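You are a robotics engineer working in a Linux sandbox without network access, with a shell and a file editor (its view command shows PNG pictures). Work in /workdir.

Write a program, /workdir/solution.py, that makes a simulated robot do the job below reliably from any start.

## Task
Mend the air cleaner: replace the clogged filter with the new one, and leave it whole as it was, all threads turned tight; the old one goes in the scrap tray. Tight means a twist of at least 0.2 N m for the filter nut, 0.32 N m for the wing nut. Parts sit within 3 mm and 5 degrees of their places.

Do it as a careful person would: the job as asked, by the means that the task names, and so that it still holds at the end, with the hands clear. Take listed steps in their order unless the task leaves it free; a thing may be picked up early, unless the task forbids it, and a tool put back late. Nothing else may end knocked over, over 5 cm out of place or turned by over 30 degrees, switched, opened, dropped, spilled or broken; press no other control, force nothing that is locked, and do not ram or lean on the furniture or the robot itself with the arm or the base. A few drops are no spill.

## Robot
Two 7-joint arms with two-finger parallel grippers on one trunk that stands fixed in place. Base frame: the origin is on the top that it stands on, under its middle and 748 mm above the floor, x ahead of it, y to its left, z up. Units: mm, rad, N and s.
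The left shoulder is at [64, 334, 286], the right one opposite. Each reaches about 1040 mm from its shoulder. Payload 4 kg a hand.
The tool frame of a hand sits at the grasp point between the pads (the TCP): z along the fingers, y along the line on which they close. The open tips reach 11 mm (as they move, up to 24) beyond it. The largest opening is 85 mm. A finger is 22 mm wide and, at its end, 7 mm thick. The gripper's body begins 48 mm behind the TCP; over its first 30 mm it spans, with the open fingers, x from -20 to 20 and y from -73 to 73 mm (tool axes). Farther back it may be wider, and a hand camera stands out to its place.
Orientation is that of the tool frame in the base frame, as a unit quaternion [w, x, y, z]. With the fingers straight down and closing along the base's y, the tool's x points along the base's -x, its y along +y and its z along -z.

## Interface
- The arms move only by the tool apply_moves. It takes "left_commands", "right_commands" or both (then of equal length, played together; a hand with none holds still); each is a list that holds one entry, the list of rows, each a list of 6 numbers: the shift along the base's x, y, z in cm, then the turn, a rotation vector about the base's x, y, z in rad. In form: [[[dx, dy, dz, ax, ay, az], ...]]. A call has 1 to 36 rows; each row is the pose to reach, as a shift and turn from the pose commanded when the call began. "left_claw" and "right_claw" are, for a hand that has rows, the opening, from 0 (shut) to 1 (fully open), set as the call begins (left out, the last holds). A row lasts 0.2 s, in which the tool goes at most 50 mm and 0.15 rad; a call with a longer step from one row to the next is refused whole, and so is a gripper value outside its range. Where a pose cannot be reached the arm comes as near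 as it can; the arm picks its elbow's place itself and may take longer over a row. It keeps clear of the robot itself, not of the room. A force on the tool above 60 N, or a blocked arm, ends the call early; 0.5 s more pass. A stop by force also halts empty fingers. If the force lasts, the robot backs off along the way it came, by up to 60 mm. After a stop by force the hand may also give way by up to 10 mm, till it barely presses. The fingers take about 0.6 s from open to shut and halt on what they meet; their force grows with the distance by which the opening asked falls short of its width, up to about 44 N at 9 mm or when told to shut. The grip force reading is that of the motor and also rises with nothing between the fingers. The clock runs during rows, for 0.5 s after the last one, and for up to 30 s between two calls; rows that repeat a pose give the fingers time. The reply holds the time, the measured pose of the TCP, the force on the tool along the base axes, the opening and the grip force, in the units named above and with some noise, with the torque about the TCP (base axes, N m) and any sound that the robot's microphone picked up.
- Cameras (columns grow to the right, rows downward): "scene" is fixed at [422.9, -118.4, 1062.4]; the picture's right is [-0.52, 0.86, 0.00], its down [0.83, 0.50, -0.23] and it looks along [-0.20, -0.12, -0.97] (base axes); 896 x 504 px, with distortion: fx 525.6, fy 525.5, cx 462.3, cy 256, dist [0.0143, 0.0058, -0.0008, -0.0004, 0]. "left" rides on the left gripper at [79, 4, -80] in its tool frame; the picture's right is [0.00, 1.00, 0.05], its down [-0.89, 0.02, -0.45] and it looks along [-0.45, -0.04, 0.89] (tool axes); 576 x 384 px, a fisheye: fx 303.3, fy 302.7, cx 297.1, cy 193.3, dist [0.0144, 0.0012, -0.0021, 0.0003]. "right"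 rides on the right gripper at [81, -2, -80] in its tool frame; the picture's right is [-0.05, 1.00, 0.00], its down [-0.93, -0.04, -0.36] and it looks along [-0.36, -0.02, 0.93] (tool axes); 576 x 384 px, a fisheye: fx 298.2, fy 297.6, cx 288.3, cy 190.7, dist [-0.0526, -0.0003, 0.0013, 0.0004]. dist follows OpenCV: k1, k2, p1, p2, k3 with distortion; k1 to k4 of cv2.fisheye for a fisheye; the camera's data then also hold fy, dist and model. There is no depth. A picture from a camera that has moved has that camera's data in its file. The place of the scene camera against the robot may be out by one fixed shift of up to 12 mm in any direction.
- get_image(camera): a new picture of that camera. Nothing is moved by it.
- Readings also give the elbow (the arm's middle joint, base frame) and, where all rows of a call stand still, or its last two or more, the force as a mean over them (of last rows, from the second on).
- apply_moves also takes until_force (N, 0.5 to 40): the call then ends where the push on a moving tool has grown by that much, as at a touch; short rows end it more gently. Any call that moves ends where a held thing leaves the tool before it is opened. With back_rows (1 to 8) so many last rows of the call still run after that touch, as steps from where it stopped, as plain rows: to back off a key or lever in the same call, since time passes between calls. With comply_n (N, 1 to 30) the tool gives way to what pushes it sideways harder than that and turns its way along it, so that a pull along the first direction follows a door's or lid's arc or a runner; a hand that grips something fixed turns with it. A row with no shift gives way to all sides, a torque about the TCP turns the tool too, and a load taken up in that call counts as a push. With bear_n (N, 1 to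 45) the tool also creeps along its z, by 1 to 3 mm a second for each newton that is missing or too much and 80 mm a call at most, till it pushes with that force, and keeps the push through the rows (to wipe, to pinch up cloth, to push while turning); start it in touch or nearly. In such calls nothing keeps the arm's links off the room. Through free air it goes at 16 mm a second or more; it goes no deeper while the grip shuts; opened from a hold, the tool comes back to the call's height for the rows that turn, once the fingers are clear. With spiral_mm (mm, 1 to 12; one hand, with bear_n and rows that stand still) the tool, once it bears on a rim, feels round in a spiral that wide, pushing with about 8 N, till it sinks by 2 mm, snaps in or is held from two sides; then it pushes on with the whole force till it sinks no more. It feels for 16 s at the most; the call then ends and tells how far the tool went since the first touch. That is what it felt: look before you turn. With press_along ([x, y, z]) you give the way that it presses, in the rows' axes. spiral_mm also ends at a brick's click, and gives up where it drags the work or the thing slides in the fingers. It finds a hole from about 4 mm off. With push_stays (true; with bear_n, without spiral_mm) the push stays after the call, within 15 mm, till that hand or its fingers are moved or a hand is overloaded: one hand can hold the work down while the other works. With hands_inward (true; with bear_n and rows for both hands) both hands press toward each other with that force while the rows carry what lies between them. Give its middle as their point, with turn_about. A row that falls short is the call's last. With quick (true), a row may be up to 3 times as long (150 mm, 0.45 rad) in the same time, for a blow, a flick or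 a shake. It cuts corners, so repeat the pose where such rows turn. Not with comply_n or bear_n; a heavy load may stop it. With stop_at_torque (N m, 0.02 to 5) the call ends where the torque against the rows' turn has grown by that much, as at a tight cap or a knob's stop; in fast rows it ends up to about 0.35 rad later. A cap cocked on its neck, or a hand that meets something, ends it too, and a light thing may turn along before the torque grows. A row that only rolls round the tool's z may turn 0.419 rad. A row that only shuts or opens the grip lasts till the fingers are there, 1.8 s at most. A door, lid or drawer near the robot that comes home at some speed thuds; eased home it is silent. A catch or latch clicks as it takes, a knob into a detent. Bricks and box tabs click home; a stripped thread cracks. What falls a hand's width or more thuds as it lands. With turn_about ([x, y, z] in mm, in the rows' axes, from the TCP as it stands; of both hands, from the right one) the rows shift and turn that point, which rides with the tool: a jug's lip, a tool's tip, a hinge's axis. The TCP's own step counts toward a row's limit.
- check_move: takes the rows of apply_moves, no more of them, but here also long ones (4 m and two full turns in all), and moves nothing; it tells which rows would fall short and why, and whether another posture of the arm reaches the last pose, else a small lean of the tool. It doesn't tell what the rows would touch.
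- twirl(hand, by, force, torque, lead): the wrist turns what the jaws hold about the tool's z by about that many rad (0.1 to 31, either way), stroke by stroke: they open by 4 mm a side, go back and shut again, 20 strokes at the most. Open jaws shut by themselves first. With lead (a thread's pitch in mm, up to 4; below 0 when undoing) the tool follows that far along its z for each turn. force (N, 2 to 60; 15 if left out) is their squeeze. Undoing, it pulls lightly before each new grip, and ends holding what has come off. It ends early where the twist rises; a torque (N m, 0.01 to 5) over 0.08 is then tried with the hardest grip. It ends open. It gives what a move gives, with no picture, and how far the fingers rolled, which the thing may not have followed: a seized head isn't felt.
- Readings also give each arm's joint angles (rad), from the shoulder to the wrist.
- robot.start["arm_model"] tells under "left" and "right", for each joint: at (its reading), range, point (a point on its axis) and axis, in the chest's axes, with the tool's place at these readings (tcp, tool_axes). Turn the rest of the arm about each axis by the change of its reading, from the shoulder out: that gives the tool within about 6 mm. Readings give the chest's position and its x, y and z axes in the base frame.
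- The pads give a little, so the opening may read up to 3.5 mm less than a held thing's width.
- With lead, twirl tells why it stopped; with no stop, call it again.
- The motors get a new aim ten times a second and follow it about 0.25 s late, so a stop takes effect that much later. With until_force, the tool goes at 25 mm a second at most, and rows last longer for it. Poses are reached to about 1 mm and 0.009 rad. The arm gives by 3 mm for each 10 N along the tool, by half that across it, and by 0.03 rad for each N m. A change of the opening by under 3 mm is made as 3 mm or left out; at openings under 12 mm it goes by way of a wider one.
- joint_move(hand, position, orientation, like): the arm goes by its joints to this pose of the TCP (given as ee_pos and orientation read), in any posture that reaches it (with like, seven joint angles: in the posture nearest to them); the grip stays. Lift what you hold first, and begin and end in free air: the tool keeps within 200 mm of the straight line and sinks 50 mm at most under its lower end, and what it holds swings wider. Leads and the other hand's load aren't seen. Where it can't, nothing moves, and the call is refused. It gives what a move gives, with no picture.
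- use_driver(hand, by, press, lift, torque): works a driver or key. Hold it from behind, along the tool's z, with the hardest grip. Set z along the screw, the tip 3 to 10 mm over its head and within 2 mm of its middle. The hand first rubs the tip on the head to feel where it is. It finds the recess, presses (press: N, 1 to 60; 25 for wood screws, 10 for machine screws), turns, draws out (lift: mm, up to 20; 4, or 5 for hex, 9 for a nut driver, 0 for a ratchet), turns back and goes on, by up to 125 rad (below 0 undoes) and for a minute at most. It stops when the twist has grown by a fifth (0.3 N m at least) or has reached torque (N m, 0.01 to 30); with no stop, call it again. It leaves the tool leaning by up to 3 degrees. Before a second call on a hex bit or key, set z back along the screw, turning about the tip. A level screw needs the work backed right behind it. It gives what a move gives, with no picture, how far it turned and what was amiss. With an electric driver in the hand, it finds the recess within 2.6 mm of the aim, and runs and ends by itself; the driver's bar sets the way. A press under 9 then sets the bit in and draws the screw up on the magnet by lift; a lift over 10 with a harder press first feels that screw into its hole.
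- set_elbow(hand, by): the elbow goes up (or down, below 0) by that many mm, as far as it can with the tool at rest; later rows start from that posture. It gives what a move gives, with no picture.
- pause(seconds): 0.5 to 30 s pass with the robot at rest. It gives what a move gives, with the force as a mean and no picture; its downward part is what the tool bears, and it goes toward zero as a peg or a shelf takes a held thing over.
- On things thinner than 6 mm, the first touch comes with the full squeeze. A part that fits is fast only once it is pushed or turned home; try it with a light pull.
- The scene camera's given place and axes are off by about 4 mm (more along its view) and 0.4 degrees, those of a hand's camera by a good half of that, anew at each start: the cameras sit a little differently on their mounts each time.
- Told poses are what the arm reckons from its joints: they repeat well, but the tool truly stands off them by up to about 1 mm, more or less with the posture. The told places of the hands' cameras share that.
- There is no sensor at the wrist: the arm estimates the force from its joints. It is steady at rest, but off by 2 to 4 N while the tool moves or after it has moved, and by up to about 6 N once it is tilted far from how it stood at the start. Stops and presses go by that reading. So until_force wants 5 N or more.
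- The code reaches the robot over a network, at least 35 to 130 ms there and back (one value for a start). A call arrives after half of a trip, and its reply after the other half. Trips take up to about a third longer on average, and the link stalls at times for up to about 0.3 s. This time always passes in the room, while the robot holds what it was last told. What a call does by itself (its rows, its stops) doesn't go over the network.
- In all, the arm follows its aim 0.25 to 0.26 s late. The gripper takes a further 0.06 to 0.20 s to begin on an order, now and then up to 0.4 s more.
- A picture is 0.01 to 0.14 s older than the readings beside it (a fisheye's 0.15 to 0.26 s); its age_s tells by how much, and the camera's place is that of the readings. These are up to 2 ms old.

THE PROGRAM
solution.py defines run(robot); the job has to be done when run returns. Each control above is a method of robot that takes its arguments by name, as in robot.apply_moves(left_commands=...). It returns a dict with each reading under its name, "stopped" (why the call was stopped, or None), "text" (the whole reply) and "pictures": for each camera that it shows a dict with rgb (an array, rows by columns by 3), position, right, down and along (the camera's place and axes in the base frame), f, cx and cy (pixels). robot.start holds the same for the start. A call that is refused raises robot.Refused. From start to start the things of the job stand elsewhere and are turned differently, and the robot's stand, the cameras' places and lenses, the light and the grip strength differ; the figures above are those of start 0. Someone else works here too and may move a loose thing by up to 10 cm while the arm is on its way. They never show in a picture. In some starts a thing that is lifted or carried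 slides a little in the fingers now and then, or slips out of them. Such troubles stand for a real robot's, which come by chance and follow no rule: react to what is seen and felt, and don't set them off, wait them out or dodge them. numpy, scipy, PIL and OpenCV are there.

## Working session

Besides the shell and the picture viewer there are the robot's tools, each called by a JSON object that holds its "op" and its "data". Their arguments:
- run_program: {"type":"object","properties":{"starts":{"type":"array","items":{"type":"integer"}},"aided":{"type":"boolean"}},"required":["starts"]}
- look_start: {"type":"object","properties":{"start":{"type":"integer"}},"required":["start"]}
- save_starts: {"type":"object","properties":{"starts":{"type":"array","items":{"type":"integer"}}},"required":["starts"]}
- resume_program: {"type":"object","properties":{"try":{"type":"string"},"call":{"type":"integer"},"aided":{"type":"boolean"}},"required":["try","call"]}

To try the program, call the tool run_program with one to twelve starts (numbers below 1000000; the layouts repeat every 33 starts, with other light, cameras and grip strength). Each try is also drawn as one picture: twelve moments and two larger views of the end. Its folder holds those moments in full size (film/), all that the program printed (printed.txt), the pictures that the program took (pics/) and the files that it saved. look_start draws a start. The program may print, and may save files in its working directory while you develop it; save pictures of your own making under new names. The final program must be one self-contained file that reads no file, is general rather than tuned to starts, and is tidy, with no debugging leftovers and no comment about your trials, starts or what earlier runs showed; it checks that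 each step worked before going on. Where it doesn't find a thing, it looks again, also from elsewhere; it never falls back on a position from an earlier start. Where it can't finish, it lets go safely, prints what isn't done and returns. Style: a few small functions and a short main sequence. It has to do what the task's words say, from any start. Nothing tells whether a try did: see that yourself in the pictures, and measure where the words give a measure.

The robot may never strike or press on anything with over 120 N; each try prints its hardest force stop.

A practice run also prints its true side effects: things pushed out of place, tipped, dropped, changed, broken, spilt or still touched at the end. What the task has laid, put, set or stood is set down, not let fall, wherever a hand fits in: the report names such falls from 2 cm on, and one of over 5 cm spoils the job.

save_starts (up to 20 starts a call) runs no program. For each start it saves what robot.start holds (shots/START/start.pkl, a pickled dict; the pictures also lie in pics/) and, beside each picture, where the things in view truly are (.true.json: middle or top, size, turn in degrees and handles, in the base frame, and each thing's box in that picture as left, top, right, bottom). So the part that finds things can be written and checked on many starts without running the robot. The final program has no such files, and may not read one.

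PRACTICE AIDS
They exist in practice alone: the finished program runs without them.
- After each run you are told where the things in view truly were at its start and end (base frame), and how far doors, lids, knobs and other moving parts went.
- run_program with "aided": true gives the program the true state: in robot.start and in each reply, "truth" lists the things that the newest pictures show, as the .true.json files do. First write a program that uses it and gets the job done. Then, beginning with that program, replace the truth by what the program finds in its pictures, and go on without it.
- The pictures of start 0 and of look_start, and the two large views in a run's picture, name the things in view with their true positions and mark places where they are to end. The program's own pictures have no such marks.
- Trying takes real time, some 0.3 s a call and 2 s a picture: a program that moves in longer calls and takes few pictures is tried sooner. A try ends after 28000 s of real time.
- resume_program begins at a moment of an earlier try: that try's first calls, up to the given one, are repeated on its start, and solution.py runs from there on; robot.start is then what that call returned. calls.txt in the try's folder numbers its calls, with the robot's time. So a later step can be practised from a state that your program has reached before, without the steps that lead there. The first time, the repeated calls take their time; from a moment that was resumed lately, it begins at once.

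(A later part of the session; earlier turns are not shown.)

```bash
cd /workdir; wc -l src/*; cat src/1_head.py src/2_arm.py
```

```text
    121 src/1_head.py
    167 src/2_arm.py
    237 src/3_vision.py
    592 src/4_job.py
     62 src/9_debug.py
      0 src/old
   1179 total
"""Replace the air cleaner's clogged filter.

Units are mm, rad, N and N m. The pose of a hand is [x, y, z, yaw, lean]: the yaw is the heading of
the tool's x, the lean a turn about the line on which the fingers close. The pose of a part is
[x, y, z, yaw, tilt, roll]: its middle, the heading and angle of its tilt, and a turn about its axis.
"""
import re
from collections import namedtuple
from itertools import product

import cv2
import numpy as np
from numpy.linalg import norm
from scipy import ndimage
from scipy.spatial.distance import cdist
from scipy.spatial.transform import Rotation

TRIES = 12
STROKES = 36
PITCH = 1.0
STUD_HEIGHT = 151.5
TOOL_LENGTH = 309.5
SHOULDER_HEIGHT = 286.0
ROBOT_HEIGHT = 600.0
CRAMPED = 295.0                 # with the wrist nearer to the arm's foot, the shoulder may turn over
TRAY_FLOOR = 4.0
STEEP, TALLEST = 1.9, 315.0     # unknown things are taken to rise from their edges at this slope, to this height
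THREAD = 8.0                    # how far above its seat a nut meets the thread
HOVER = 45.0                    # how far from a part the hand stands to look at it
LYING = np.pi / 2
LEANS = (0, 0.2, -0.2, 0.4, -0.4, 0.6, -0.6)
TURN_OVER = (0.6, -0.92)        # leans at which a fallen part is taken and set down again
TWISTS = np.linspace(-1.8, 1.8, 19)
LOOKOUTS = np.array([(x, y) for x in (200, 340) for y in (-560, -280, 0, 280, 560)])

CELL = 5
BENCH_GRID = np.dstack(np.mgrid[-200:600:CELL, -850:850:CELL]).astype(float)
BENCH_MIDDLE = (abs(BENCH_GRID - [140, 0]) < [150, 500]).all(-1)

# The robot's trunk as upright cylinders (x, y, radius, top); the open hand with its camera as
# discs in the tool frame (x, y, z, radius).
TRUNK = [(0, 0, 55, 130), (55, 0, 35, 130), (-25, 0, 35, ROBOT_HEIGHT)]
HAND = np.array([(0, side * y, z, radius) for side in (1, -1)
                 for y, z, radius in ((35, 18, 12), (45, 10, 12), (54, -15, 20))]
                + [(70, 0, -55, 35), (0, 0, -75, 48), (0, 0, -150, 48), (0, 0, -230, 48), (0, 0, -310, 55)])

# Outlines (radius, z) at nominal size, from the lower hole round the outside to the upper one.
COVER = [(38, 0), (41, 0), (41, 62.8), (23.5, 75), (22.4, 94), (4, 94)]
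FILTER = [(13, 0), (28, 0), (28, 5), (28, 55), (28, 60), (4.6, 60)]
NUT = [(4.6, 0), (7.5, 0), (7.5, 3.5), (13.1, 3.5), (13.1, 16), (4.6, 16)]
HUB = [(4.8, 0), (8.8, 0), (8.8, 16.4), (3.5, 16.4)]
TRAY = [(88, 0), (88, 36)]

# Pairs of blocks: half thickness, inner and outer distance from the axis, bottom, top.
WINGS = (3.1, 9, 21.8, 3.5, 20)
OPEN_PADS = (10.8, 42.6, 49.3, 0, 35.5)

# A way to hold a part: how good it is, the hand's pose, and the lean at which to set the part down.
Hold = namedtuple('Hold', 'merit arm pose end_lean')

# A part in pictures: how likely it is all in all, the share of its edges that show, and its pose.
Sighting = namedtuple('Sighting', 'merit score pose')


class Trouble(Exception):
    """A step did not work."""


def likeliest(choices):
    return max(choices, key=lambda choice: choice.merit)


def wrap(angle, period=2 * np.pi):
    return (angle + period / 2) % period - period / 2


def heading(angle):
    return np.stack([np.cos(angle), np.sin(angle)], -1)


def attitude(yaw, lean, askew=0):
    return Rotation.from_euler('ZYX', [yaw, lean, np.pi + askew])


def at_height(pose, z):
    return np.r_[pose[:2], z, pose[3:]]


def drawn_back(pose, distance):
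    yaw, lean = pose[3:]
    return pose + distance * np.array([np.sin(lean) * np.cos(yaw), np.sin(lean) * np.sin(yaw), np.cos(lean), 0, 0])


def alike(pose, other, yaw):
    return (abs(pose - other) < [12, 12, 12, yaw, 0.1]).all()


def tip_depth(opening, lean=0):
    """How far the fingertips reach below the TCP."""
    return (24 - (opening - 10) ** 2 / 440) * np.cos(lean) + 11 * abs(np.sin(lean))


def opening_for(width):
    return float(np.clip(width + 26, 56, 85))


def within(xy, distance):
    return norm(BENCH_GRID - xy[:2], axis=-1) < distance


def value_at(cells, poses):
    """What a map over BENCH_GRID holds at the places of the poses."""
    return ndimage.map_coordinates(cells, ((poses[:, :2] - BENCH_GRID[0, 0]) / CELL).T, order=0, mode='nearest')


def spaced(path, step, rate=0.14):
    """Poses along a path after its first, at most a step and a turn of rate apart."""
    ways = np.diff(path, axis=0)
    clock = np.r_[0, np.cumsum(np.maximum(norm(ways[:, :3], axis=1) / step, norm(ways[:, 3:], axis=1) / rate))]
    ticks = np.linspace(0, clock[-1], int(clock[-1]) + 2)[1:]
    return list(np.transpose([np.interp(ticks, clock, column) for column in np.transpose(path)]))
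class Arm:
    """One arm. It keeps track of the commanded pose, to which all rows are relative."""

    def __init__(self, robot, side):
        self.robot, self.side, self.reply = robot, side, robot.start
        self.foot = np.array(robot.start['arm_model'][side]['point'][0][:2])
        self.outward = np.sign(self.foot[1])
        self.camera_errors = []  # tool frame
        self.bench_tone = None   # as this hand's camera shows it
        self.load = None         # the part in the fingers
        self.cargo = None        # points of that part, tool frame
        self.hold = None         # how it was taken
        self.barred = []         # poses to which no way was found
        self.parked = False
        self.sync()

    def read(self, name):
        return np.array(self.reply[f'{self.side}_{name}'])

    def bearing(self, xy):
        return np.arctan2(xy[1] - self.foot[1], xy[0] - self.foot[0])

    @property
    def turn(self):
        return Rotation.from_quat(np.roll(self.read('orientation'), -1))

    @property
    def pose(self):
        """The measured pose; the wrist joint tells which full turn the yaw is in."""
        point = self.read('ee_pos')
        yaw, lean, _ = self.turn.as_euler('ZYX')
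        rough = self.bearing(point) - self.outward * self.read('joint angles')[6]
        return np.r_[point, rough + wrap(yaw - rough), lean]

    def sync(self):
        self.aim, self.askew = self.pose, wrap(self.turn.as_euler('ZYX')[2] - np.pi)

    def reaches(self, pose):
        stretch = norm(drawn_back(pose, TOOL_LENGTH)[:3] - [*self.foot, SHOULDER_HEIGHT])
        return 255 < stretch < 710 and not any(alike(pose, barred, 0.3) for barred in self.barred)

    def rows(self, poses):
        rows, askew, back = [], self.askew, attitude(*self.aim[3:], self.askew).inv()
        for pose in poses:
            askew -= np.clip(askew, -0.04, 0.04)
            turn = (attitude(*pose[3:], askew) * back).as_rotvec()
            if abs(turn[2] - (pose[3] - self.aim[3])) > np.pi:
                turn *= 1 - 2 * np.pi / norm(turn)
            rows.append(np.r_[(pose[:3] - self.aim[:3]) / 10, turn].tolist())
        return {f'{self.side}_commands': [rows]}

    def count_reachable(self, poses):
        """How many of the poses the arm can go through, one after the other."""
        short = re.search(r'row (\d+)', self.robot.check_move(**self.rows(poses))['text'])
        return int(short[1]) - 1 if short else len(poses)

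    def play(self, poses, opening=None, **options):
        """Go through the poses. True if a touch or a twist that was asked for ended the move."""
        if len(poses) > 36:
            return self.play(poses[:36], opening, **options) or self.play(poses[36:], **options)
        if opening is not None:
            options[f'{self.side}_claw'] = opening / 85
            self.load = None
        self.reply = self.robot.apply_moves(**self.rows(poses), **options)
        self.aim, self.askew = np.array(poses[-1]), 0
        stop = self.reply['stopped'] or ('out of reach' if 'out of reach' in self.reply['text'] else '')
        if "row's line" in stop:
            self.aim[2] = self.pose[2]
        elif stop or 'bear_n' in options:
            self.sync()
        if self.load and ('left the tool' in stop or self.read('grip_width') < self.load.waist - 6):
            part = self.load
            part.pose[:2], part.lost = self.aim[:2], not part.on_stud
            self.play([self.aim], opening=opening_for(part.waist))
            raise Trouble(f'the {part.name} slipped out of the hand')
        if stop and 'asked' not in stop and 'spiral_mm' not in options:
            raise Trouble(f'the {self.side} arm stopped: {stop}')
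        return bool(stop)

    def line(self, pose, step=20, rate=0.14, wait=0, **options):
        return self.play([self.aim] * wait + spaced([self.aim, pose], step, rate), **options)

    def to_height(self, z, **options):
        return self.line(at_height(self.aim, z), **options)

    def touch(self, z):
        """Feel the way to a height. True if something was met."""
        return self.to_height(z, step=max(4, abs(z - self.aim[2]) / 30), until_force=7)

    def align(self, pose, **options):
        """Come to rest in free air, then move over the pose with what error was left taken out."""
        self.play([self.aim], **options)
        self.sync()
        self.line(at_height(pose, self.aim[2]))

    def routes(self, pose):
        """Paths to a pose, round the arm's foot, straight or bent; the hand turns all along, first, last, or both."""
        ends = np.array([self.aim, pose])
        radius = min(*norm(ends[:, :2] - self.foot, axis=1), CRAMPED + 10)
        upright = np.c_[self.bearing(ends.T), [0, 0]]
        attitudes = [ends[:, 3:], ends[[1, 1], 3:], ends[[0, 0], 3:], upright, 0 * upright]
        for bend, on_the_way in product((0, -70, 70), attitudes):
            path = np.linspace(*np.c_[ends[:, :3], on_the_way], 24)
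            x, y = path[1:-1, :2].T
            least = self.foot[0] + np.sqrt(np.maximum(radius ** 2 - (y - self.foot[1]) ** 2, 0))
            x[:] = np.maximum(x + bend * np.sin(np.linspace(0.15, 3, 22)), least)
            yield np.r_[np.linspace(self.aim, path[0], 5), path[1:-1], np.linspace(path[-1], pose, 5)]

    def unwind(self):
        """If the shoulder has turned over backwards, bring it round again, high above the bench."""
        joints = self.read('joint angles')
        if joints[1] < 0 and abs(joints[2]) > 1:
            self.to_height(max(self.aim[2], 340))
            yaw = 0.9 * np.sign(self.bearing(self.aim))
            self.reply = self.robot.joint_move(
                hand=self.side, position=np.r_[self.foot + 320 * heading(yaw), 380].tolist(),
                orientation=np.roll(attitude(yaw, 0).as_quat(), 1).tolist(),
                like=[float(-self.outward * yaw), 0.02, 0, 1.6, 0, 1.5, 0])
            self.sync()

    def grasp(self, part):
        self.play([self.aim], opening=0)
        if not -6 < self.read('grip_width') - part.waist < (30 if part.winged else 12):
            self.release()
            raise Trouble(f'the fingers did not get the {part.name}')
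        self.load = part

    def carry(self, hold):
        """From now on the load goes with the hand."""
        self.hold, self.load.on_stud = hold, False
        self.cargo = self.turn.inv().apply(self.load.points() - self.pose[:3])

    def regrasp(self, part, pose):
        """Open, turn back to a pose, and take hold of the part again."""
        self.line(pose, rate=0.35, wait=2, opening=opening_for(part.waist))
        self.grasp(part)

    def release(self):
        """Open the fingers and draw the hand back."""
        self.play([self.aim], opening=opening_for(self.read('grip_width')))
        self.line(drawn_back(self.aim, HOVER))

    def feel_top(self, expected, margin):
        """The height of the surface under the fingertips."""
        depth = tip_depth(self.read('grip_width'))
        self.to_height(expected + depth + margin)
        if not self.touch(expected + depth - margin):
            raise Trouble('nothing was felt where a surface should be')
        top = self.pose[2] - depth
        self.to_height(self.aim[2] + 30)
        return top

    def load_is_free(self):
        """Pull lightly at the held nut, to feel whether a thread holds it."""
        before = self.pose[2]
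        self.to_height(before + 4)
        return self.pose[2] > before + 2.5

    def look(self):
        """Open the hand and take a picture; the finger pads in it show where the camera truly sits."""
        self.play([self.aim], opening=85)
        view = View(self.robot.get_image(camera=self.side)['pictures'][self.side], self.bench_tone)
        if self.bench_tone is None:
            self.bench_tone = view.bench_tone
        self.camera_errors.append(self.turn.inv().apply(camera_error(view, self.pose)))
        view.eye -= self.turn.apply(np.median(self.camera_errors, 0))
        return viewwc: src/old: Is a directory
```

```bash
cd /workdir; cat src/3_vision.py
```

```text
def lathe(outline):
    """A round solid, as a stack of rings."""
    return [np.array([np.c_[radius * heading(np.arange(24) * np.pi / 12), np.full(24, z)] for radius, z in outline])]


def block_pair(half, inner, outer, *levels):
    """Two blocks opposite each other along y, as stacks of rings."""
    corners = np.array([(half, inner), (half, outer), (-half, outer), (-half, inner)])
    return [np.array([np.c_[side * corners, np.full(4, z)] for z in levels]) for side in (1, -1)]


def mesh_edges(rings):
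    """Short pieces of the edges of a stack of rings: middle, span, both faces' normals, weight, is-a-ring."""
    after = np.roll(rings, -1, 1)
    normals = np.cross(after[:-1] - rings[1:], after[1:] - rings[:-1])
    normals /= norm(normals, axis=-1, keepdims=True)
    cap = np.broadcast_to([0, 0, 1], normals[:1].shape)
    pieces = []
    for edges, is_ring in (([rings, after, np.r_[-cap, normals], np.r_[normals, cap]], True),
                           ([rings[:-1], rings[1:], normals, np.roll(normals, 1, 1)], False)):
        for start, end, one, other in np.stack(edges, 2).reshape(-1, 4, 3):
            count = int(norm(end - start) / np.ptp(rings) * 5) + 1
            span = (end - start) / count
            in_end_face = one[2] * other[2] > 0.99
            if is_ring or not in_end_face:
                pieces += [np.r_[start + span * (k + 0.5), span, one, other, 3 if in_end_face else 1, is_ring]
                           for k in range(count)]
    return pieces


class Part:
    """A loose thing: its shape and colour, and where it was last known to be."""

    def __init__(self, name, colour, solids, waist=0, seat=0, tight=0, faint=0):
        self.name, self.colour, self.tight, self.winged = name, colour, tight, len(solids) > 1
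        self.faint = faint  # the share of its edges that a close look misses when it is upside down
        self.edges = np.float32([piece for solid in solids for piece in mesh_edges(solid)])
        self.nominal = np.array([*self.edges[:, 1:3].max(0), waist, seat])
        self.edges[:, 2] -= self.nominal[1] / 2
        self.pose = np.zeros(6)
        self.on_stud = self.lost = False
        self.resize(1.0)

    def resize(self, scale):
        """Set the measures; the waist is the width gripped, the seat the foot's height on the stud."""
        self.scale = scale
        self.radius, self.height, self.waist, self.seat = self.nominal * scale
        self.grip = max(self.height + 4, 26)                         # height of the TCP over the foot
        self.flank = self.waist / 2 if self.winged else self.radius  # height of the axis when it lies

    def width(self, at):
        """The width gripped in a pose: a fallen wing nut is taken across its wings."""
        return 2 * self.radius if self.winged and at[4] else self.waist

    def grip_pose(self, at, yaw, lean):
        """The pose of a hand that holds the part, near its upper end, as it rests in a pose."""
        if at[4] == LYING:
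            xy = at[:2] + (0 if self.tight else self.height / 2 - 8) * heading(at[3])
            z, floor = at[2] + 11, at[2] - self.flank
        else:
            xy, floor = at[:2], at[2] - self.height / 2
            z = floor + self.grip
        z = max(z, floor + tip_depth(self.width(at), lean) + 1)
        return np.array([*xy + 17 * np.sin(lean) * heading(yaw), z, yaw, lean])

    def points(self):
        return self.pose[:3] + Rotation.from_euler('ZYZ', self.pose[3:]).apply(self.edges[:, :3] * self.scale)

    def cylinder(self):
        points = self.points()
        return *self.pose[:2], norm(points[:, :2] - self.pose[:2], axis=1).max(), points[:, 2].max()

    def rests(self):
        """Upright, upside down and on its side: for each, the rows (height of the middle, yaw, tilt, roll)."""
        yaws = np.arange(24) * np.pi / 12
        ends = [[(self.height / 2, yaw, tilt, 0) for yaw in yaws[:12 if self.winged else 1]] for tilt in (0, np.pi)]
        rolls = (-0.27, 0.27) if self.winged else (0,)
        return ends + [[(self.flank, yaw, LYING, roll) for yaw in yaws for roll in rolls]]


def is_red(red, yellow, light, bench):
    return (red > 0.5) & (yellow < red - 0.1)


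def is_orange(red, yellow, light, bench):
    return (red > bench[0] + 0.13) & (yellow > 0) | is_brass(red, yellow, light, bench)


def is_brass(red, yellow, light, bench):
    return (yellow > bench[1] + 0.1) & (yellow > red - 0.05)


def is_dark(red, yellow, light, bench):
    return (light < bench[2] - 0.35) & (red < 0.3) & (yellow < 0.3)


def is_dull(red, yellow, light, bench):
    return (light < bench[2] + 0.1) & (abs(red - 0.2) < 0.3)


def is_blue(red, yellow, light, bench):
    return (red < -0.12) & (red + yellow < -0.45)


def resembles(tones, tone):
    return norm((tones - tone) / [0.1, 0.16, 0.6], axis=-1) < 1


class View:
    """A picture of a hand camera. The first one, taken from high up, tells the bench's tone for the later ones."""

    def __init__(self, picture, bench_tone=None):
        self.picture = picture
        self.eye = np.float32(picture['position'])
        self.axes = np.float32([picture['right'], picture['down'], picture['along']])
        red, green, blue = cv2.split(np.log(cv2.GaussianBlur(np.float32(picture['rgb']), (0, 0), 1) + 8))
        self.tones = np.dstack([red - green, green - blue, red])  # redness, yellowness, lightness
        if bench_tone is None:
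            middle = self.plan(self.tones, 0)[BENCH_MIDDLE]
            samples = np.r_[middle[middle[:, :2].sum(1) > 0.15], middle[::100]]
        else:
            above_fingers = self.tones[:240:8, ::8]
            samples = np.r_[above_fingers[resembles(above_fingers, bench_tone)], [bench_tone]]
        self.bench_tone = np.median(samples, 0)
        self.fields = {}

    def project(self, points):
        x, y, z = np.moveaxis(np.float32(points - self.eye) @ self.axes.T, -1, 0)
        off_axis = np.hypot(x, y) + 1e-6
        angle = np.arctan2(off_axis, z)
        bent = angle / off_axis * np.polyval(np.float32([*self.picture['dist'][::-1], 1]), angle ** 2)
        return np.stack([x * bent * self.picture['f'] + self.picture['cx'],
                         y * bent * self.picture['fy'] + self.picture['cy']], -1, dtype=np.float32)

    def plan(self, image, z):
        """The image laid onto BENCH_GRID at a height; zero where the camera does not see."""
        points = np.dstack([BENCH_GRID, np.full(BENCH_GRID.shape[:2], z)])
        return cv2.remap(np.float32(image), self.project(points), None, cv2.INTER_LINEAR)

    def coloured(self, part):
        """The pixels that could belong to the part."""
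        return np.uint8(part.colour(*cv2.split(self.tones), self.bench_tone))

    def edges(self, part, blur):
        """Directions of the edges beside the part's colour, as vectors of twice their angle."""
        blur = max(1, round(blur * self.picture['f'] / max(self.eye[2] - part.pose[2], 100)))
        if (part, blur) not in self.fields:
            soft = cv2.GaussianBlur(np.log(np.float32(self.picture['rgb']) + 25), (0, 0), blur)
            down, right = np.gradient(soft, axis=(0, 1))
            doubled = ((right + 1j * down) ** 2).sum(-1)
            doubled /= abs(doubled) + (0.05 / blur ** 0.7) ** 2
            doubled *= cv2.dilate(self.coloured(part), np.ones((2 * blur + 5,) * 2))
            self.fields[part, blur] = np.float32(np.dstack([doubled.real, doubled.imag]))
        return self.fields[part, blur]

    def match(self, part, poses, blur):
        """For each pose of the part, the share of its visible edges that the picture shows."""
        turns = np.float32(Rotation.from_euler('ZYZ', poses[:, 3:]).as_matrix())
        points, spans = part.edges[:, :3] * part.scale, part.edges[:, 3:6] * part.scale
        eyes = np.einsum('ni,nij->nj', self.eye - poses[:, :3], turns)
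        one, other = (eyes @ normals.T > (points * normals).sum(1)
                      for normals in (part.edges[:, 6:9], part.edges[:, 9:12]))
        weights = ((one != other) | (one & (part.edges[:, 13] > 0))) * part.edges[:, 12]
        used = weights.any(0)
        start, end = (self.project((points + spans * half)[used] @ turns.transpose(0, 2, 1) + poses[:, None, :3])
                      for half in (-0.05, 0.05))
        u, v = np.moveaxis(end - start, -1, 0)
        length = np.hypot(u, v) + 1e-6
        seen = cv2.remap(self.edges(part, blur), (start + end) / 2, None, cv2.INTER_LINEAR)
        along = (seen[..., 0] * (v * v - u * u) - seen[..., 1] * 2 * u * v) / length
        return (along * weights[:, used]).sum(1) / (length * weights[:, used]).sum(1)

    def bare_bench(self):
        """The cells of BENCH_GRID that show the bench's own smooth colour."""
        tones = self.plan(self.tones, 0)
        smooth = norm(np.gradient(tones[..., 2] - tones[..., :2].sum(-1)), axis=0) < 0.12
        bare = ndimage.median_filter(resembles(tones, self.bench_tone), 5) & smooth
        patches = ndimage.label(ndimage.binary_opening(bare, iterations=2))[0]
        bare = (patches > 0) & (np.bincount(patches[BENCH_MIDDLE], minlength=patches.max() + 1)[patches] > 200)
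        stains = ndimage.label(~bare)[0]
        return bare | (np.bincount(stains.ravel())[stains] < 70)


def scores(views, part, poses, blur):
    """How well each pose of the part agrees with the two views that show it best."""
    batches = np.array_split(poses, len(poses) // 400 + 1)
    each = [np.concatenate([view.match(part, batch, blur) for batch in batches]) for view in views]
    return np.sort(each, axis=0)[-2:].mean(0)


def refine(views, part, poses, free, odds):
    """Climb from the likeliest poses along the free coordinates; returns the best sighting."""
    poses = poses[np.argsort(-scores(views, part, poses, 2) - value_at(odds, poses))[:24]]
    moves = np.diag([1, 1, 1, *[1 / part.radius] * 3])[free]
    moves = np.r_[np.zeros((1, 6)), moves, -moves]
    for step, blur in ((2, 2), (1, 1), (0.4, 0.5), (0.15, 0.5)):
        for _ in range(2 * len(free)):
            tried = poses[:, None] + step * moves
            score = scores(views, part, tried.reshape(-1, 6), blur).reshape(len(poses), -1)
            poses = tried[np.arange(len(poses)), score.argmax(1)]
    return likeliest(map(Sighting, score.max(1) + value_at(odds, poses), score.max(1), poses))


def fit(views, part, odds, floor, rests):
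    """The best sighting of the part resting on the floor. Each cell has a height and odds, -1 where it cannot be."""
    size = 2 * int(part.radius / CELL) + 1
    plans = [view.plan(view.coloured(part), floor + part.height / 2) for view in views]
    inner, outer = (np.sort(ndimage.uniform_filter(plans, (1, k, k)), axis=0)[-2:].min(0) for k in (size, 2 * size + 1))
    cells = (odds > -1) & (inner > 0.08)
    odds = odds + ndimage.maximum_filter(np.maximum(inner - 1.7 * outer, 0), 3)  # a patch of its colour and size
    places = np.c_[BENCH_GRID[cells], floor[cells], np.zeros((cells.sum(), 3))]
    sightings = [Sighting(0, 0, part.pose)]
    for rest in rests if cells.any() else []:
        poses = (places[:, None] + np.pad(rest, ((0, 0), (2, 0)))).reshape(-1, 6)
        allowance = {0: 0, LYING: -0.02, np.pi: part.faint * (len(views) == 1) - 0.02}[poses[0, 4]]
        sightings.append(refine(views, part, poses, [0, 1, 3] if len(rest) > 1 else [0, 1], odds + allowance))
    return likeliest(sightings)


def find_tray(views, tray, bench):
    """The tray is the largest patch of blue. True if it was seen."""
    blue = np.sort([view.plan(view.coloured(tray), bench + 25) for view in views], axis=0)[-2:].min(0) > 0.5
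    patches = ndimage.label(ndimage.binary_closing(blue, iterations=2))[0]
    counts = np.bincount(patches.ravel(), minlength=2)[1:]
    if counts.max() * CELL ** 2 < 6000:
        return False
    tray.pose[:3] = *cv2.minAreaRect(np.float32(BENCH_GRID[patches == counts.argmax() + 1]))[0], bench + 18
    return True


def camera_error(view, hand):
    """How far from their true place the pads of the open hand appear."""
    pads = Part('finger pads', lambda red, *_: np.ones_like(red), block_pair(*OPEN_PADS))
    pads.pose = np.r_[drawn_back(hand, 10), 0]
    shifts = np.mgrid[-12:13:2, -12:13:2, -16:17:4].reshape(3, -1).T
    poses = pads.pose + np.pad(shifts, ((0, 0), (0, 3)))
    return refine([view], pads, poses, [0, 1, 2], np.zeros((1, 1))).pose[:3] - pads.pose[:3]
```

```bash
cd /workdir; cat src/4_job.py
```

```text
class Job:
    """The arms, the parts, and what has been learned about the bench."""

    def __init__(self, robot):
        self.arms = [Arm(robot, 'left'), Arm(robot, 'right')]
        self.wing_nut = Part('wing nut', is_dark, lathe(HUB) + block_pair(*WINGS), waist=17.6, seat=142, tight=0.32)
        self.cover = Part('filter cover', is_red, lathe(COVER), waist=45, seat=48)
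        self.nut = Part('filter nut', is_brass, lathe(NUT), waist=26.2, seat=108, tight=0.2, faint=0.12)
        self.old = Part('clogged filter', is_dull, lathe(FILTER), waist=56, seat=48)
        self.new = Part('new filter', is_orange, lathe(FILTER), waist=56, seat=48)
        self.tray = Part('scrap tray', is_blue, lathe(TRAY))
        self.parts = [self.wing_nut, self.cover, self.nut, self.old, self.new]
        for part in self.parts:
            part.on_stud = part is not self.new
        self.bench = 0.0                               # z of the bench
        self.scale = 1.0                               # size of this air cleaner against the nominal one
        self.stud = np.zeros(2)                        # x, y of the stud
        self.main = None                               # the arm that works at the stud
        self.stroke = None                             # yaws between which that hand rolls there
        self.bare = np.ones_like(BENCH_MIDDLE)         # cells of BENCH_GRID that are free of fixed things
        self.beyond = np.zeros(self.bare.shape)        # how deep each cell lies in what stands ahead of the cleaner
        self.relay = None                              # a place kept free for passing a part between the hands
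        self.failures = 0                              # of the present step
        self.troubles = Trouble, robot.Refused
        self.random = np.random.default_rng(0)

    def resize(self, scale):
        self.scale = scale
        for part in self.parts:
            part.resize(scale)

    @property
    def stud_tip(self):
        return self.bench + STUD_HEIGHT * self.scale

    @property
    def cruise(self):
        return self.stud_tip + 60

    def at_stud(self, z, yaw):
        return np.r_[self.stud, z, yaw, 0]

    def seated(self, part):
        """The height of the TCP when it holds the part on its seat."""
        return self.bench + part.seat + part.grip

    def doubt(self, count):
        """Noise for merits, so that a step that failed is tried another way."""
        return self.random.normal(0, 2 * self.failures, count)

    def standing(self, but):
        """What stands on the bench, as upright cylinders: x, y, radius, top."""
        loose = [part.cylinder() for part in self.parts + [self.tray]
                 if part is not but and not part.on_stud and not part.lost]
        columns = [(*arm.foot, 61, ROBOT_HEIGHT) for arm in self.arms]
        return np.array(loose + columns + TRUNK + [(*self.stud, self.cover.radius, self.stud_tip)])

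    def obstacles(self, but):
        """Those cylinders and, as thin ones, all unknown things, taken to rise steeply from their edges."""
        low = np.minimum(STEEP * ndimage.distance_transform_edt(~self.bare) * CELL, STUD_HEIGHT)
        tall = np.minimum(STEEP * ndimage.maximum_filter1d(self.beyond, 21), TALLEST)
        unknown = np.dstack([BENCH_GRID, 0 * low, self.bench + np.maximum(low, tall)])[::2, ::2]
        return np.r_[unknown[~self.bare[::2, ::2]], self.standing(but)]


# ---------------------------------------------------------------- planning

def gaps(pose, discs, obstacles):
    """For each disc that rides on the hand and each obstacle near: the gap beside it, the disc's z, its top."""
    points = pose[:3] + attitude(*pose[3:]).apply(discs[:, :3])
    near = obstacles[norm(obstacles[:, :2] - pose[:2], axis=1) < 160 + 250 * abs(pose[4]) + obstacles[:, 2]]
    beside = cdist(points[:, :2], near[:, :2]) - discs[:, 3:] - near[:, 2]
    return beside, points[:, 2:] - discs[:, 3:] * abs(np.sin(pose[4])), near[:, 3]


def safe_height(job, arm, pose, obstacles):
    """The least z at which the hand and its load are well clear of everything round a pose."""
    discs = np.r_[HAND, np.pad(arm.cargo[::5], ((0, 0), (0, 1)))] if arm.load else HAND
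    beside, heights, tops = gaps(pose, discs, obstacles)
    below = np.where((beside < 25) & (tops < ROBOT_HEIGHT), tops, job.bench).max(1, initial=job.bench + 15)
    return pose[2] + (below + 12 - heights[:, 0]).max()


def merit(job, arm, pose, obstacles):
    """How well the hand fits into a pose: above zero if it is clear and not cramped, -inf if out of reach."""
    twist = abs(pose[3] - arm.bearing(pose))
    if twist > 2.3 or not (arm.reaches(pose) and arm.reaches(at_height(pose, job.cruise))):
        return -np.inf
    beside, heights, tops = gaps(pose, HAND, obstacles)
    gap = np.maximum(beside, heights - tops).min(initial=20)
    cramp = max(CRAMPED - norm(drawn_back(pose, TOOL_LENGTH)[:2] - arm.foot), 0)
    ease = gap - 3 * twist - 10 * abs(pose[4]) - cramp / 5
    return 22 + ease - 100 * (gap < 2) - 45 * (cramp > 0)


def holds(job, part, at, ways, obstacles):
    """The holds within reach on a part that rests in a pose, for some ways (arm, lean, end lean)."""
    for arm, lean, end_lean in ways:
        twists = TWISTS
        if part.winged or at[4] == LYING:
            turns = [0] if at[4] == LYING and lean != end_lean else [0, np.pi] if at[4] else [np.pi / 2, -np.pi / 2]
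            twists = wrap(at[3] - arm.bearing(at) + np.array(turns))
        for yaw in arm.bearing(at) + twists:
            pose = part.grip_pose(at, yaw, lean)
            hold = Hold(merit(job, arm, pose, obstacles), arm, pose, end_lean)
            if np.isfinite(hold.merit):
                yield hold


def ways_forward(job, at, wish):
    """The ways to hold a part that bring it nearer to being upright in the wished (arm, lean)."""
    return [(arm, *TURN_OVER) for arm in job.arms] if at[4] else [(*wish, wish[1])]


def best_hold(job, part, at, wish):
    """A hold that is a way forward if one fits in, else the best by which the part can be moved."""
    forward = ways_forward(job, at, wish)
    ways = forward + [(arm, lean, lean) for arm in job.arms for lean in LEANS]
    found = list(holds(job, part, at, ways, job.obstacles(part)))
    if not found:
        raise Trouble(f'no hand can get to the {part.name} or to its place')
    merits = [hold.merit + 40 * ((hold.arm, hold.pose[4], hold.end_lean) in forward) for hold in found]
    return found[np.argmax(merits + job.doubt(len(found)))]


def free_places(job, part, spare_relay):
    """Clear places on the bench, the roomiest and handiest first."""
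    room = ndimage.distance_transform_edt(job.bare) * CELL
    for x, y, radius, top in job.standing(part):
        room = np.minimum(room, norm(BENCH_GRID - [x, y], axis=-1) - radius - 10 - top / 15)
    merits = np.minimum(room - part.radius, 50) - norm((BENCH_GRID - [230, job.stud[1]]) * [0.2, 0.06], axis=-1)
    if spare_relay:
        merits -= np.maximum(part.radius + 100 - norm(BENCH_GRID - job.relay, axis=-1), 0)
    usable = (room > part.radius + 10) & (BENCH_GRID[..., 0] > 0) & (BENCH_GRID % 15 == 0).all(-1)
    return BENCH_GRID[usable][np.argsort(job.doubt(usable.sum()) - merits[usable])]


def placement(job, arm, xy, floor, obstacles):
    """The best way to set the arm's load down at xy: merit, the hand's pose, and the pose the part then has."""
    part, lean = arm.load, arm.hold.end_lean
    points = attitude(0, lean).apply(arm.cargo)
    low, high = points.min(0), points.max(0)
    z = floor + max(-low[2], tip_depth(arm.read('grip_width'), lean))
    poses = [np.array([*xy - (low[0] + high[0]) / 2 * heading(yaw), z, yaw, lean]) for yaw in arm.bearing(xy) + TWISTS]
    merits = [merit(job, arm, pose, obstacles) for pose in poses]
    pose = poses[np.argmax(merits)]
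    if lean == arm.hold.pose[4]:
        yaw, tilt = part.pose[3] + pose[3] - arm.hold.pose[3], part.pose[4]
    else:
        yaw, tilt = pose[3], part.pose[4] - LYING
    return max(merits), pose, np.r_[xy, floor + (high[2] - low[2]) / 2, yaw, tilt, 0]


# ---------------------------------------------------------------- moving about

def lifted(job, arm, route, obstacles):
    """Two paths along a route that clear everything: one high up, one no higher than need be."""
    heights = ndimage.maximum_filter1d([safe_height(job, arm, pose, obstacles) for pose in route], 3)
    end = at_height(route[-1], max(route[-1, 2], heights[-1]))
    low = ndimage.grey_closing(heights, 5)
    high = np.maximum(low, np.maximum(route[:, 2], job.cruise))
    return [np.array([arm.aim, *map(at_height, route, levels), end]) for levels in (high, low)]


def travel(job, arm, pose, hover=0, **options):
    """Move to a place over a pose, by a way that the arm can follow on into that pose. A load is kept low."""
    arm.parked = False
    if job.failures or not arm.load:
        arm.unwind()
    obstacles = job.obstacles(arm.load)
    high, low = zip(*[lifted(job, arm, route, obstacles) for route in arm.routes(at_height(pose, pose[2] + hover))])
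    for paths in (low, high) if arm.load else (high, low):
        for k in np.argsort([path[:, 2].mean() + 2 * k for k, path in enumerate(paths)]):
            if arm.count_reachable([*paths[k], pose]) > len(paths[k]):
                return arm.play(spaced(paths[k], 20 if paths is low or pose[2] < job.cruise else 35), **options)
    arm.barred.append(pose)
    raise Trouble(f'the {arm.side} arm has no way to where it has to go')


def park(job, arm):
    if not arm.parked:
        travel(job, arm, np.array([200, 700 * arm.outward, 400, 1.2 * arm.outward, 0]))
        arm.parked = True


def go(job, arm, pose, **options):
    """Travel, with the other arm out of the way."""
    for other in job.arms:
        if other is not arm:
            park(job, other)
    travel(job, arm, pose, **options)


# ---------------------------------------------------------------- finding things

def fit_on_seat(job, views, part, region):
    part.pose[2] = job.bench + part.seat
    return fit(views, part, region - 1.0, np.full(region.shape, part.pose[2]), part.rests()[:1])


def size_by(job, views, part, scales, region):
    """Place and size the air cleaner so that a part on its seat shows best. True if enough of it showed."""
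    sightings = {}
    for scale in scales:
        job.resize(scale)
        sightings[scale] = fit_on_seat(job, views, part, region)
    job.resize(max(scales, key=lambda scale: sightings[scale].merit))
    job.stud = sightings[job.scale].pose[:2]
    return sightings[job.scale].score > 0.33


def sight(job, views, part, region):
    """The best sighting of a loose part in a region; it is less likely to be among the fixed things."""
    for other in job.parts:
        if other is not part and not other.on_stud and not other.lost:
            region = region & ~within(other.pose, other.radius)
    stud = within(job.stud, 15)
    odds = np.where(region & (job.beyond < 25), -0.35 * ~(job.bare | stud), -1)
    floor = np.where(stud, part.seat + THREAD * (part.tight > 0), TRAY_FLOOR * within(job.tray.pose, 55))
    return fit(views, part, odds, job.bench + floor, part.rests())


def believe(job, part, sighting, least=0.42):
    """Take the part to be where it was sighted, if enough of it showed. True if so."""
    part.lost = sighting.score < least
    if not part.lost:
        part.pose, part.on_stud = sighting.pose, norm(sighting.pose[:2] - job.stud) < 10
    return not part.lost


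def look_closely(job, arm, part):
    return believe(job, part, sight(job, [arm.look()], part, within(part.pose, 30 + part.radius)))


def overlook(job, xy):
    """A picture of a place from well above it, by the hand that is better placed."""
    xy = np.array([np.clip(xy[0], 200, 340), xy[1]])
    arm = min(job.arms, key=lambda arm: abs(norm(xy - arm.foot) - 430) + 120 * arm.parked)
    xy = arm.foot + np.clip(norm(xy - arm.foot), 320, 600) * heading(arm.bearing(xy))
    go(job, arm, np.r_[xy, job.cruise + 40, 0, 0])
    return arm.look()


def look_round(job, part):
    """Pairs of pictures and the regions they show, first round where a thing was, then all over the bench."""
    last = part.pose[:2] + [40, 0]
    for xy in [last, *sorted(LOOKOUTS, key=lambda xy: norm(xy - last))]:
        yield [overlook(job, xy + [0, side]) for side in (-45, 45)], within(xy, 320)


def search(job, part):
    """Look for a loose part until a sighting is convincing, or take the best of all."""
    sightings = []
    for views, region in look_round(job, part):
        sightings.append(sight(job, views, part, region))
        if sightings[-1].merit > 0.62 + 0.05 * job.failures and sightings[-1].score > 0.4:
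            break
    if not believe(job, part, likeliest(sightings), least=0.3):
        raise Trouble(f'the {part.name} was not found')


def search_tray(job):
    if not any(find_tray(views, job.tray, job.bench) for views, _ in look_round(job, job.tray)):
        raise Trouble('the scrap tray was not found')


def recognise(job, views):
    """Find the air cleaner, its rough size, the tray and the new filter. True if all were seen."""
    return (size_by(job, views, job.cover, (0.88, 0.94, 1.0, 1.07), BENCH_GRID[..., 0] > 0)
            and find_tray(views, job.tray, job.bench)
            and believe(job, job.new, sight(job, views, job.new, ~within(job.stud, 60))))


def map_bench(job, views):
    job.bare = np.sum([view.bare_bench() for view in views], 0) >= 2
    job.bare |= within(job.new.pose, 50) | within(job.tray.pose, 100)
    x = BENCH_GRID[..., 0]
    job.beyond = x - np.maximum.accumulate(np.where(job.bare | (x < job.stud[0] + 90), x, x.min()))


def survey(job):
    """Look over the bench with both hands, map it, and choose the arm that works at the stud."""
    views = []
    for arm in sorted(job.arms, key=lambda arm: -arm.aim[1] * arm.outward):
        travel(job, arm, np.array([300, 420 * arm.outward, 400, 0, 0]))
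        views.append(arm.look())
    for arm in job.arms:
        go(job, arm, np.array([300, 130 * arm.outward, 400, 0, 0]))
        views.append(arm.look())
    if not recognise(job, views) and not recognise(job, views + [overlook(job, xy) for xy in LOOKOUTS]):
        raise Trouble('the air cleaner, the tray or the new filter was not found')
    map_bench(job, views)
    job.main = min(job.arms, key=lambda arm: abs(norm(job.stud - arm.foot) - 470))


def feel_bench(job):
    """Choose a place that both hands can get to, and feel the bench's height there."""
    obstacles = job.obstacles(None)
    for xy in free_places(job, job.old, spare_relay=False):
        at = np.r_[xy, job.bench + job.old.height / 2, 0, 0, 0]
        fitting = {arm: [hold for hold in holds(job, job.old, at, [(arm, 0, 0)], obstacles) if hold.merit > 0]
                   for arm in job.arms}
        if all(fitting.values()):
            pose = max(fitting[job.main], key=lambda hold: hold.merit).pose
            go(job, job.main, at_height(pose, job.cruise), opening=0)
            job.relay, job.bench = xy, job.main.feel_top(0, 25)
            return
    raise Trouble('there is no free place on the bench')


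def roll_limit(job, step):
    """How far the hand over the stud can roll one way, with room to spare between its camera and the robot."""
    yaws = step * np.arange(34)
    places = job.stud + (7 + job.failures) * heading(yaws)
    counts = [job.main.count_reachable([np.r_[xy, z, yaw, 0] for xy, yaw in zip(places, yaws)])
              for z in (job.seated(job.nut), job.seated(job.wing_nut), job.cruise)]
    return step * (min(counts) - 1.5)


def find_stroke(job):
    """Find the half turn over the stud, or as much of it as there is room for, that strains the arm least."""
    low, high = roll_limit(job, -0.1), roll_limit(job, 0.1)
    length = min(np.pi, high - low)
    if length < 1.6:
        raise Trouble('the hand has no room to turn the nuts')
    slack = min(0.2, (high - low - length) / 2)
    first = np.clip(job.main.bearing(job.stud) - length / 2, low + slack, high - length - slack)
    job.stroke = first, first + length
    return job.stroke


def look_at_stud(job, yaw):
    job.main.line(job.at_stud(job.cruise, yaw))
    return job.main.look()


def find_wing_nut(job, views):
    """The wing nut's place on the stud, and the yaw in the stroke at which the fingers fit beside its wings."""
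    middle = np.mean(job.stroke)
    _, shown, poses = zip(*[fit_on_seat(job, [view], job.wing_nut, within(job.stud, 25)) for view in views])
    if min(shown) < 0.3:
        raise Trouble('the wing nut was not seen on the stud')
    return np.mean(poses, 0)[:2], np.clip(middle + wrap(poses[-1][3] + np.pi / 2 - middle, np.pi), *job.stroke)


def measure_cleaner(job):
    """Find the stud's place by looking from both sides, and the cleaner's size by touch."""
    arm = job.main
    go(job, arm, job.at_stud(job.cruise, 0), opening=85)
    views = [look_at_stud(job, yaw) for yaw in find_stroke(job)]
    size_by(job, views, job.wing_nut, np.arange(0.86, 1.15, 0.02), within(job.stud, 25))
    job.stud, beside_wings = find_wing_nut(job, views)
    arm.line(job.at_stud(job.cruise, beside_wings), wait=3, opening=28)
    growth = (arm.feel_top(job.bench + job.wing_nut.seat, 35) - job.bench) / job.wing_nut.seat
    if abs(growth - 1) > 0.1:
        raise Trouble('the cover was not felt where it was seen')
    job.resize(job.scale * growth)
    job.stud, _ = find_wing_nut(job, views)


# ---------------------------------------------------------------- taking and setting down

def unscrew(job, part):
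    """Turn the held nut off stroke by stroke."""
    arm, (first, last), z = job.main, job.stroke, job.main.aim[2]
    for _ in range(STROKES):
        z = min(z + PITCH * (last - arm.aim[3]) / (2 * np.pi), job.seated(part) + THREAD)
        arm.line(job.at_stud(z, last), rate=0.3)
        if arm.load_is_free():
            return
        arm.regrasp(part, job.at_stud(z, first))
    raise Trouble(f'the {part.name} does not come off')


def take_off(job, part):
    """Take the uppermost part off the stud."""
    arm = job.main
    go(job, arm, job.at_stud(job.cruise, 0))
    yaw = find_stroke(job)[0] if part.tight else 0
    if part.winged:
        _, yaw = find_wing_nut(job, [look_at_stud(job, 0)])
    arm.align(job.at_stud(job.cruise, yaw), opening=opening_for(part.waist))
    arm.to_height(job.seated(part) + 30)
    if arm.touch(job.seated(part)) and arm.aim[2] > job.seated(part) + 3:
        raise Trouble(f'the fingers do not get round the {part.name}')
    part.pose[4] = 0
    arm.grasp(part)
    if part.tight:
        unscrew(job, part)
    part.pose = np.r_[job.stud, arm.pose[2] - part.grip + part.height / 2, arm.aim[3] + np.pi / 2, 0, 0]
    arm.carry(Hold(0, arm, np.r_[arm.aim[:4], 0], 0))
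    arm.to_height(job.stud_tip + part.grip + 12, step=10)
    return arm


def approach(job, part, wish):
    """Bring a hand over a loose part and look. Returns the hold on it, or None if it is not as it was."""
    tilt, plan = part.pose[4], best_hold(job, part, part.pose, wish)
    go(job, plan.arm, plan.pose, hover=HOVER, opening=85)
    if plan.arm.touch(plan.pose[2] + HOVER):
        plan.arm.barred.append(plan.pose)
        raise Trouble(f'something is in the way to the {part.name}')
    if not look_closely(job, plan.arm, part) or part.pose[4] != tilt:
        return None
    found = holds(job, part, part.pose, [(plan.arm, plan.pose[4], plan.end_lean)], job.obstacles(part))
    return next((hold for hold in found if alike(hold.pose, plan.pose, 0.15)), None)


def pick(job, part, wish):
    """Take a part from wherever it is. Returns the arm that holds it."""
    for _ in range(TRIES):
        if part.lost:
            search(job, part)
        if part.on_stud:
            return take_off(job, part)
        hold = approach(job, part, wish)
        if hold:
            arm = hold.arm
            arm.align(hold.pose, opening=opening_for(part.width(part.pose)))
            if arm.touch(hold.pose[2]):
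                arm.to_height(arm.aim[2] + 3)
            if arm.aim[2] < hold.pose[2] + 10:
                arm.grasp(part)
                arm.carry(hold)
                return arm
    raise Trouble(f'the {part.name} could not be picked up')


def set_down(job, arm, pose, landing):
    """Lower the held part by touch, let go, and see that it is there."""
    part = arm.load
    go(job, arm, pose)
    if not arm.touch(pose[2] - 10) or arm.aim[2] > pose[2] + 20:
        job.bare &= ~within(pose, 30)
        raise Trouble(f'the {part.name} found no footing')
    part.pose = landing
    arm.release()
    if not look_closely(job, arm, part):
        search(job, part)


def stow(job, arm, wish, spare_relay=True):
    """Set the held part down at a clear place from which it can get on toward the wished hand."""
    part, obstacles = arm.load, job.obstacles(arm.load)
    for xy in free_places(job, part, spare_relay):
        fitness, pose, landing = placement(job, arm, xy, job.bench, obstacles)
        later = holds(job, part, landing, ways_forward(job, landing, wish), obstacles)
        if fitness > 0 and any(hold.merit > 0 for hold in later):
            return set_down(job, arm, pose, landing)
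    raise Trouble(f'there is no free place for the {part.name}')


def fetch(job, part, wish):
    """Get the part upright into the wished (arm, lean), setting it down in between if need be."""
    for _ in range(TRIES):
        arm = pick(job, part, wish)
        if not part.pose[4] and (arm, arm.hold.end_lean) == wish:
            return
        stow(job, arm, wish, spare_relay=False)
    raise Trouble(f'the {part.name} could not be got into the right hand')


def put_aside(job, part):
    """Take a part off the stud and stand it on the bench; one that fell there can stay for now."""
    if part.lost:
        search(job, part)
    if part.on_stud:
        stow(job, take_off(job, part), (job.main, 0))


def scrap(job, part):
    """Stand a part in the tray, and see that it is in it."""
    search_tray(job)
    if part.lost:
        search(job, part)
    if norm(part.pose[:2] - job.tray.pose[:2]) < 40 and not part.on_stud:
        return
    floor = job.bench + TRAY_FLOOR
    hold = best_hold(job, part, np.r_[job.tray.pose[:2], floor + part.height / 2, 0, 0, 0], (job.main, 0))
    fetch(job, part, (hold.arm, hold.end_lean))
    set_down(job, hold.arm, *placement(job, hold.arm, job.tray.pose[:2], floor, job.obstacles(part))[1:])
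    search_tray(job)
    if norm(part.pose[:2] - job.tray.pose[:2]) > 40:
        raise Trouble(f'the {part.name} is not in the tray')


# ---------------------------------------------------------------- assembling

def lower_onto_stud(job, part):
    """Lower the held part over the stud, feeling for the hole if it lands on something."""
    arm, seated = job.main, job.seated(part)
    go(job, arm, job.at_stud(seated, 0))
    arm.align(job.at_stud(seated, find_stroke(job)[1] if part.tight else 0))
    arm.touch(seated - 6)
    if arm.pose[2] > (job.stud_tip + part.grip - 2.2 if part.tight else seated + 4):
        arm.play([arm.aim] * 2, bear_n=8, spiral_mm=6)
    if arm.pose[2] > seated + 20:
        raise Trouble(f'the {part.name} does not go over the stud')


def start_thread(job, part):
    """Give the held nut its first half turn round the stud, pressing lightly, and feel that it holds."""
    arm, (x, y) = job.main, job.main.aim[:2] - job.stud
    turns = np.linspace(0, job.stroke[0] - arm.aim[3], 14)[1:]
    places = job.stud + np.hypot(x, y) * heading(np.arctan2(y, x) + turns)
    arm.play([np.r_[xy, arm.aim[2], arm.aim[3] + turn, 0] for xy, turn in zip(places, turns)], bear_n=5)
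    arm.to_height(arm.aim[2] + 2)
    if arm.load_is_free():
        part.on_stud = False
        raise Trouble(f'the {part.name} did not catch the thread')


def screw_down(job, part):
    """Run the nut down; where it drags, go on bit by bit until it keeps resisting, with more twist than is asked."""
    arm, (first, last) = job.main, job.stroke
    z, resistance, idle = job.seated(part) + 1.5, 0, []
    arm.align(job.at_stud(z, first), opening=opening_for(part.waist))
    for _ in range(STROKES):
        arm.regrasp(part, job.at_stud(z + PITCH / 2, last))
        idle.append(arm.read('ft_torque')[2])
        drags = resistance or arm.line(job.at_stud(z, first), rate=0.25, stop_at_torque=0.3)
        while drags and arm.aim[3] > first + 0.05:
            arm.line(arm.aim - [0, 0, 0, 0.12, 0])
            twist = arm.read('ft_torque')[2] - np.median(idle)
            resistance = max(0, resistance + twist - 0.75 * part.tight)
            if resistance > 1.6 and twist > part.tight + 0.15:
                return
    raise Trouble(f'the {part.name} does not get tight')


def put_on(job, part):
    """Put a part on the stud, turn it tight if it is a nut, and feel that it is down on its seat."""
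    arm, top = job.main, job.bench + part.seat + part.height
    put_aside(job, part)
    fetch(job, part, (arm, 0))
    lower_onto_stud(job, part)
    part.on_stud = True
    if part.tight:
        start_thread(job, part)
        screw_down(job, part)
    yaw = arm.aim[3]
    if part.winged and arm.read('grip_width') < 30:
        yaw = np.clip(yaw + np.copysign(np.pi / 2, np.mean(job.stroke) - yaw), *job.stroke)  # across the wings
    arm.release()
    arm.align(job.at_stud(top, yaw), opening=14)
    if abs(arm.feel_top(top, 15) - top) > 2.5:
        raise Trouble(f'the {part.name} is not down on its seat')


# ---------------------------------------------------------------- the job

def free_hands(job):
    """Put down what is held: at a clear place or, as a last resort, right where it is."""
    for arm in job.arms:
        part = arm.load
        if part and part.on_stud:
            arm.release()
        elif part and job.failures not in (TRIES // 2, TRIES - 1):
            stow(job, arm, (arm, 0))
        elif part:
            arm.touch(job.bench)
            arm.release()
            part.pose[:2], part.lost = arm.aim[:2], True


def withdraw(job):
    for arm in job.arms:
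        park(job, arm)


def attempt(job, step, *parts):
    """Do a step; after trouble, put down what is held and try again. True if it was done."""
    for job.failures in range(TRIES):
        try:
            free_hands(job)
            step(job, *parts)
            return True
        except job.troubles as trouble:
            print(f'{step.__name__}: {trouble}')
    return False


def run(robot):
    job = Job(robot)
    steps = [(survey,), (feel_bench,), (measure_cleaner,),
             (put_aside, job.wing_nut), (put_aside, job.cover), (put_aside, job.nut), (scrap, job.old),
             (put_on, job.new), (put_on, job.nut), (put_on, job.cover), (put_on, job.wing_nut)]
    while steps and attempt(job, *steps[0]):
        steps.pop(0)
    attempt(job, withdraw)
    for step, *parts in steps:
        print('Not done:', step.__name__.replace('_', ' '), *(f'the {part.name}' for part in parts))
```

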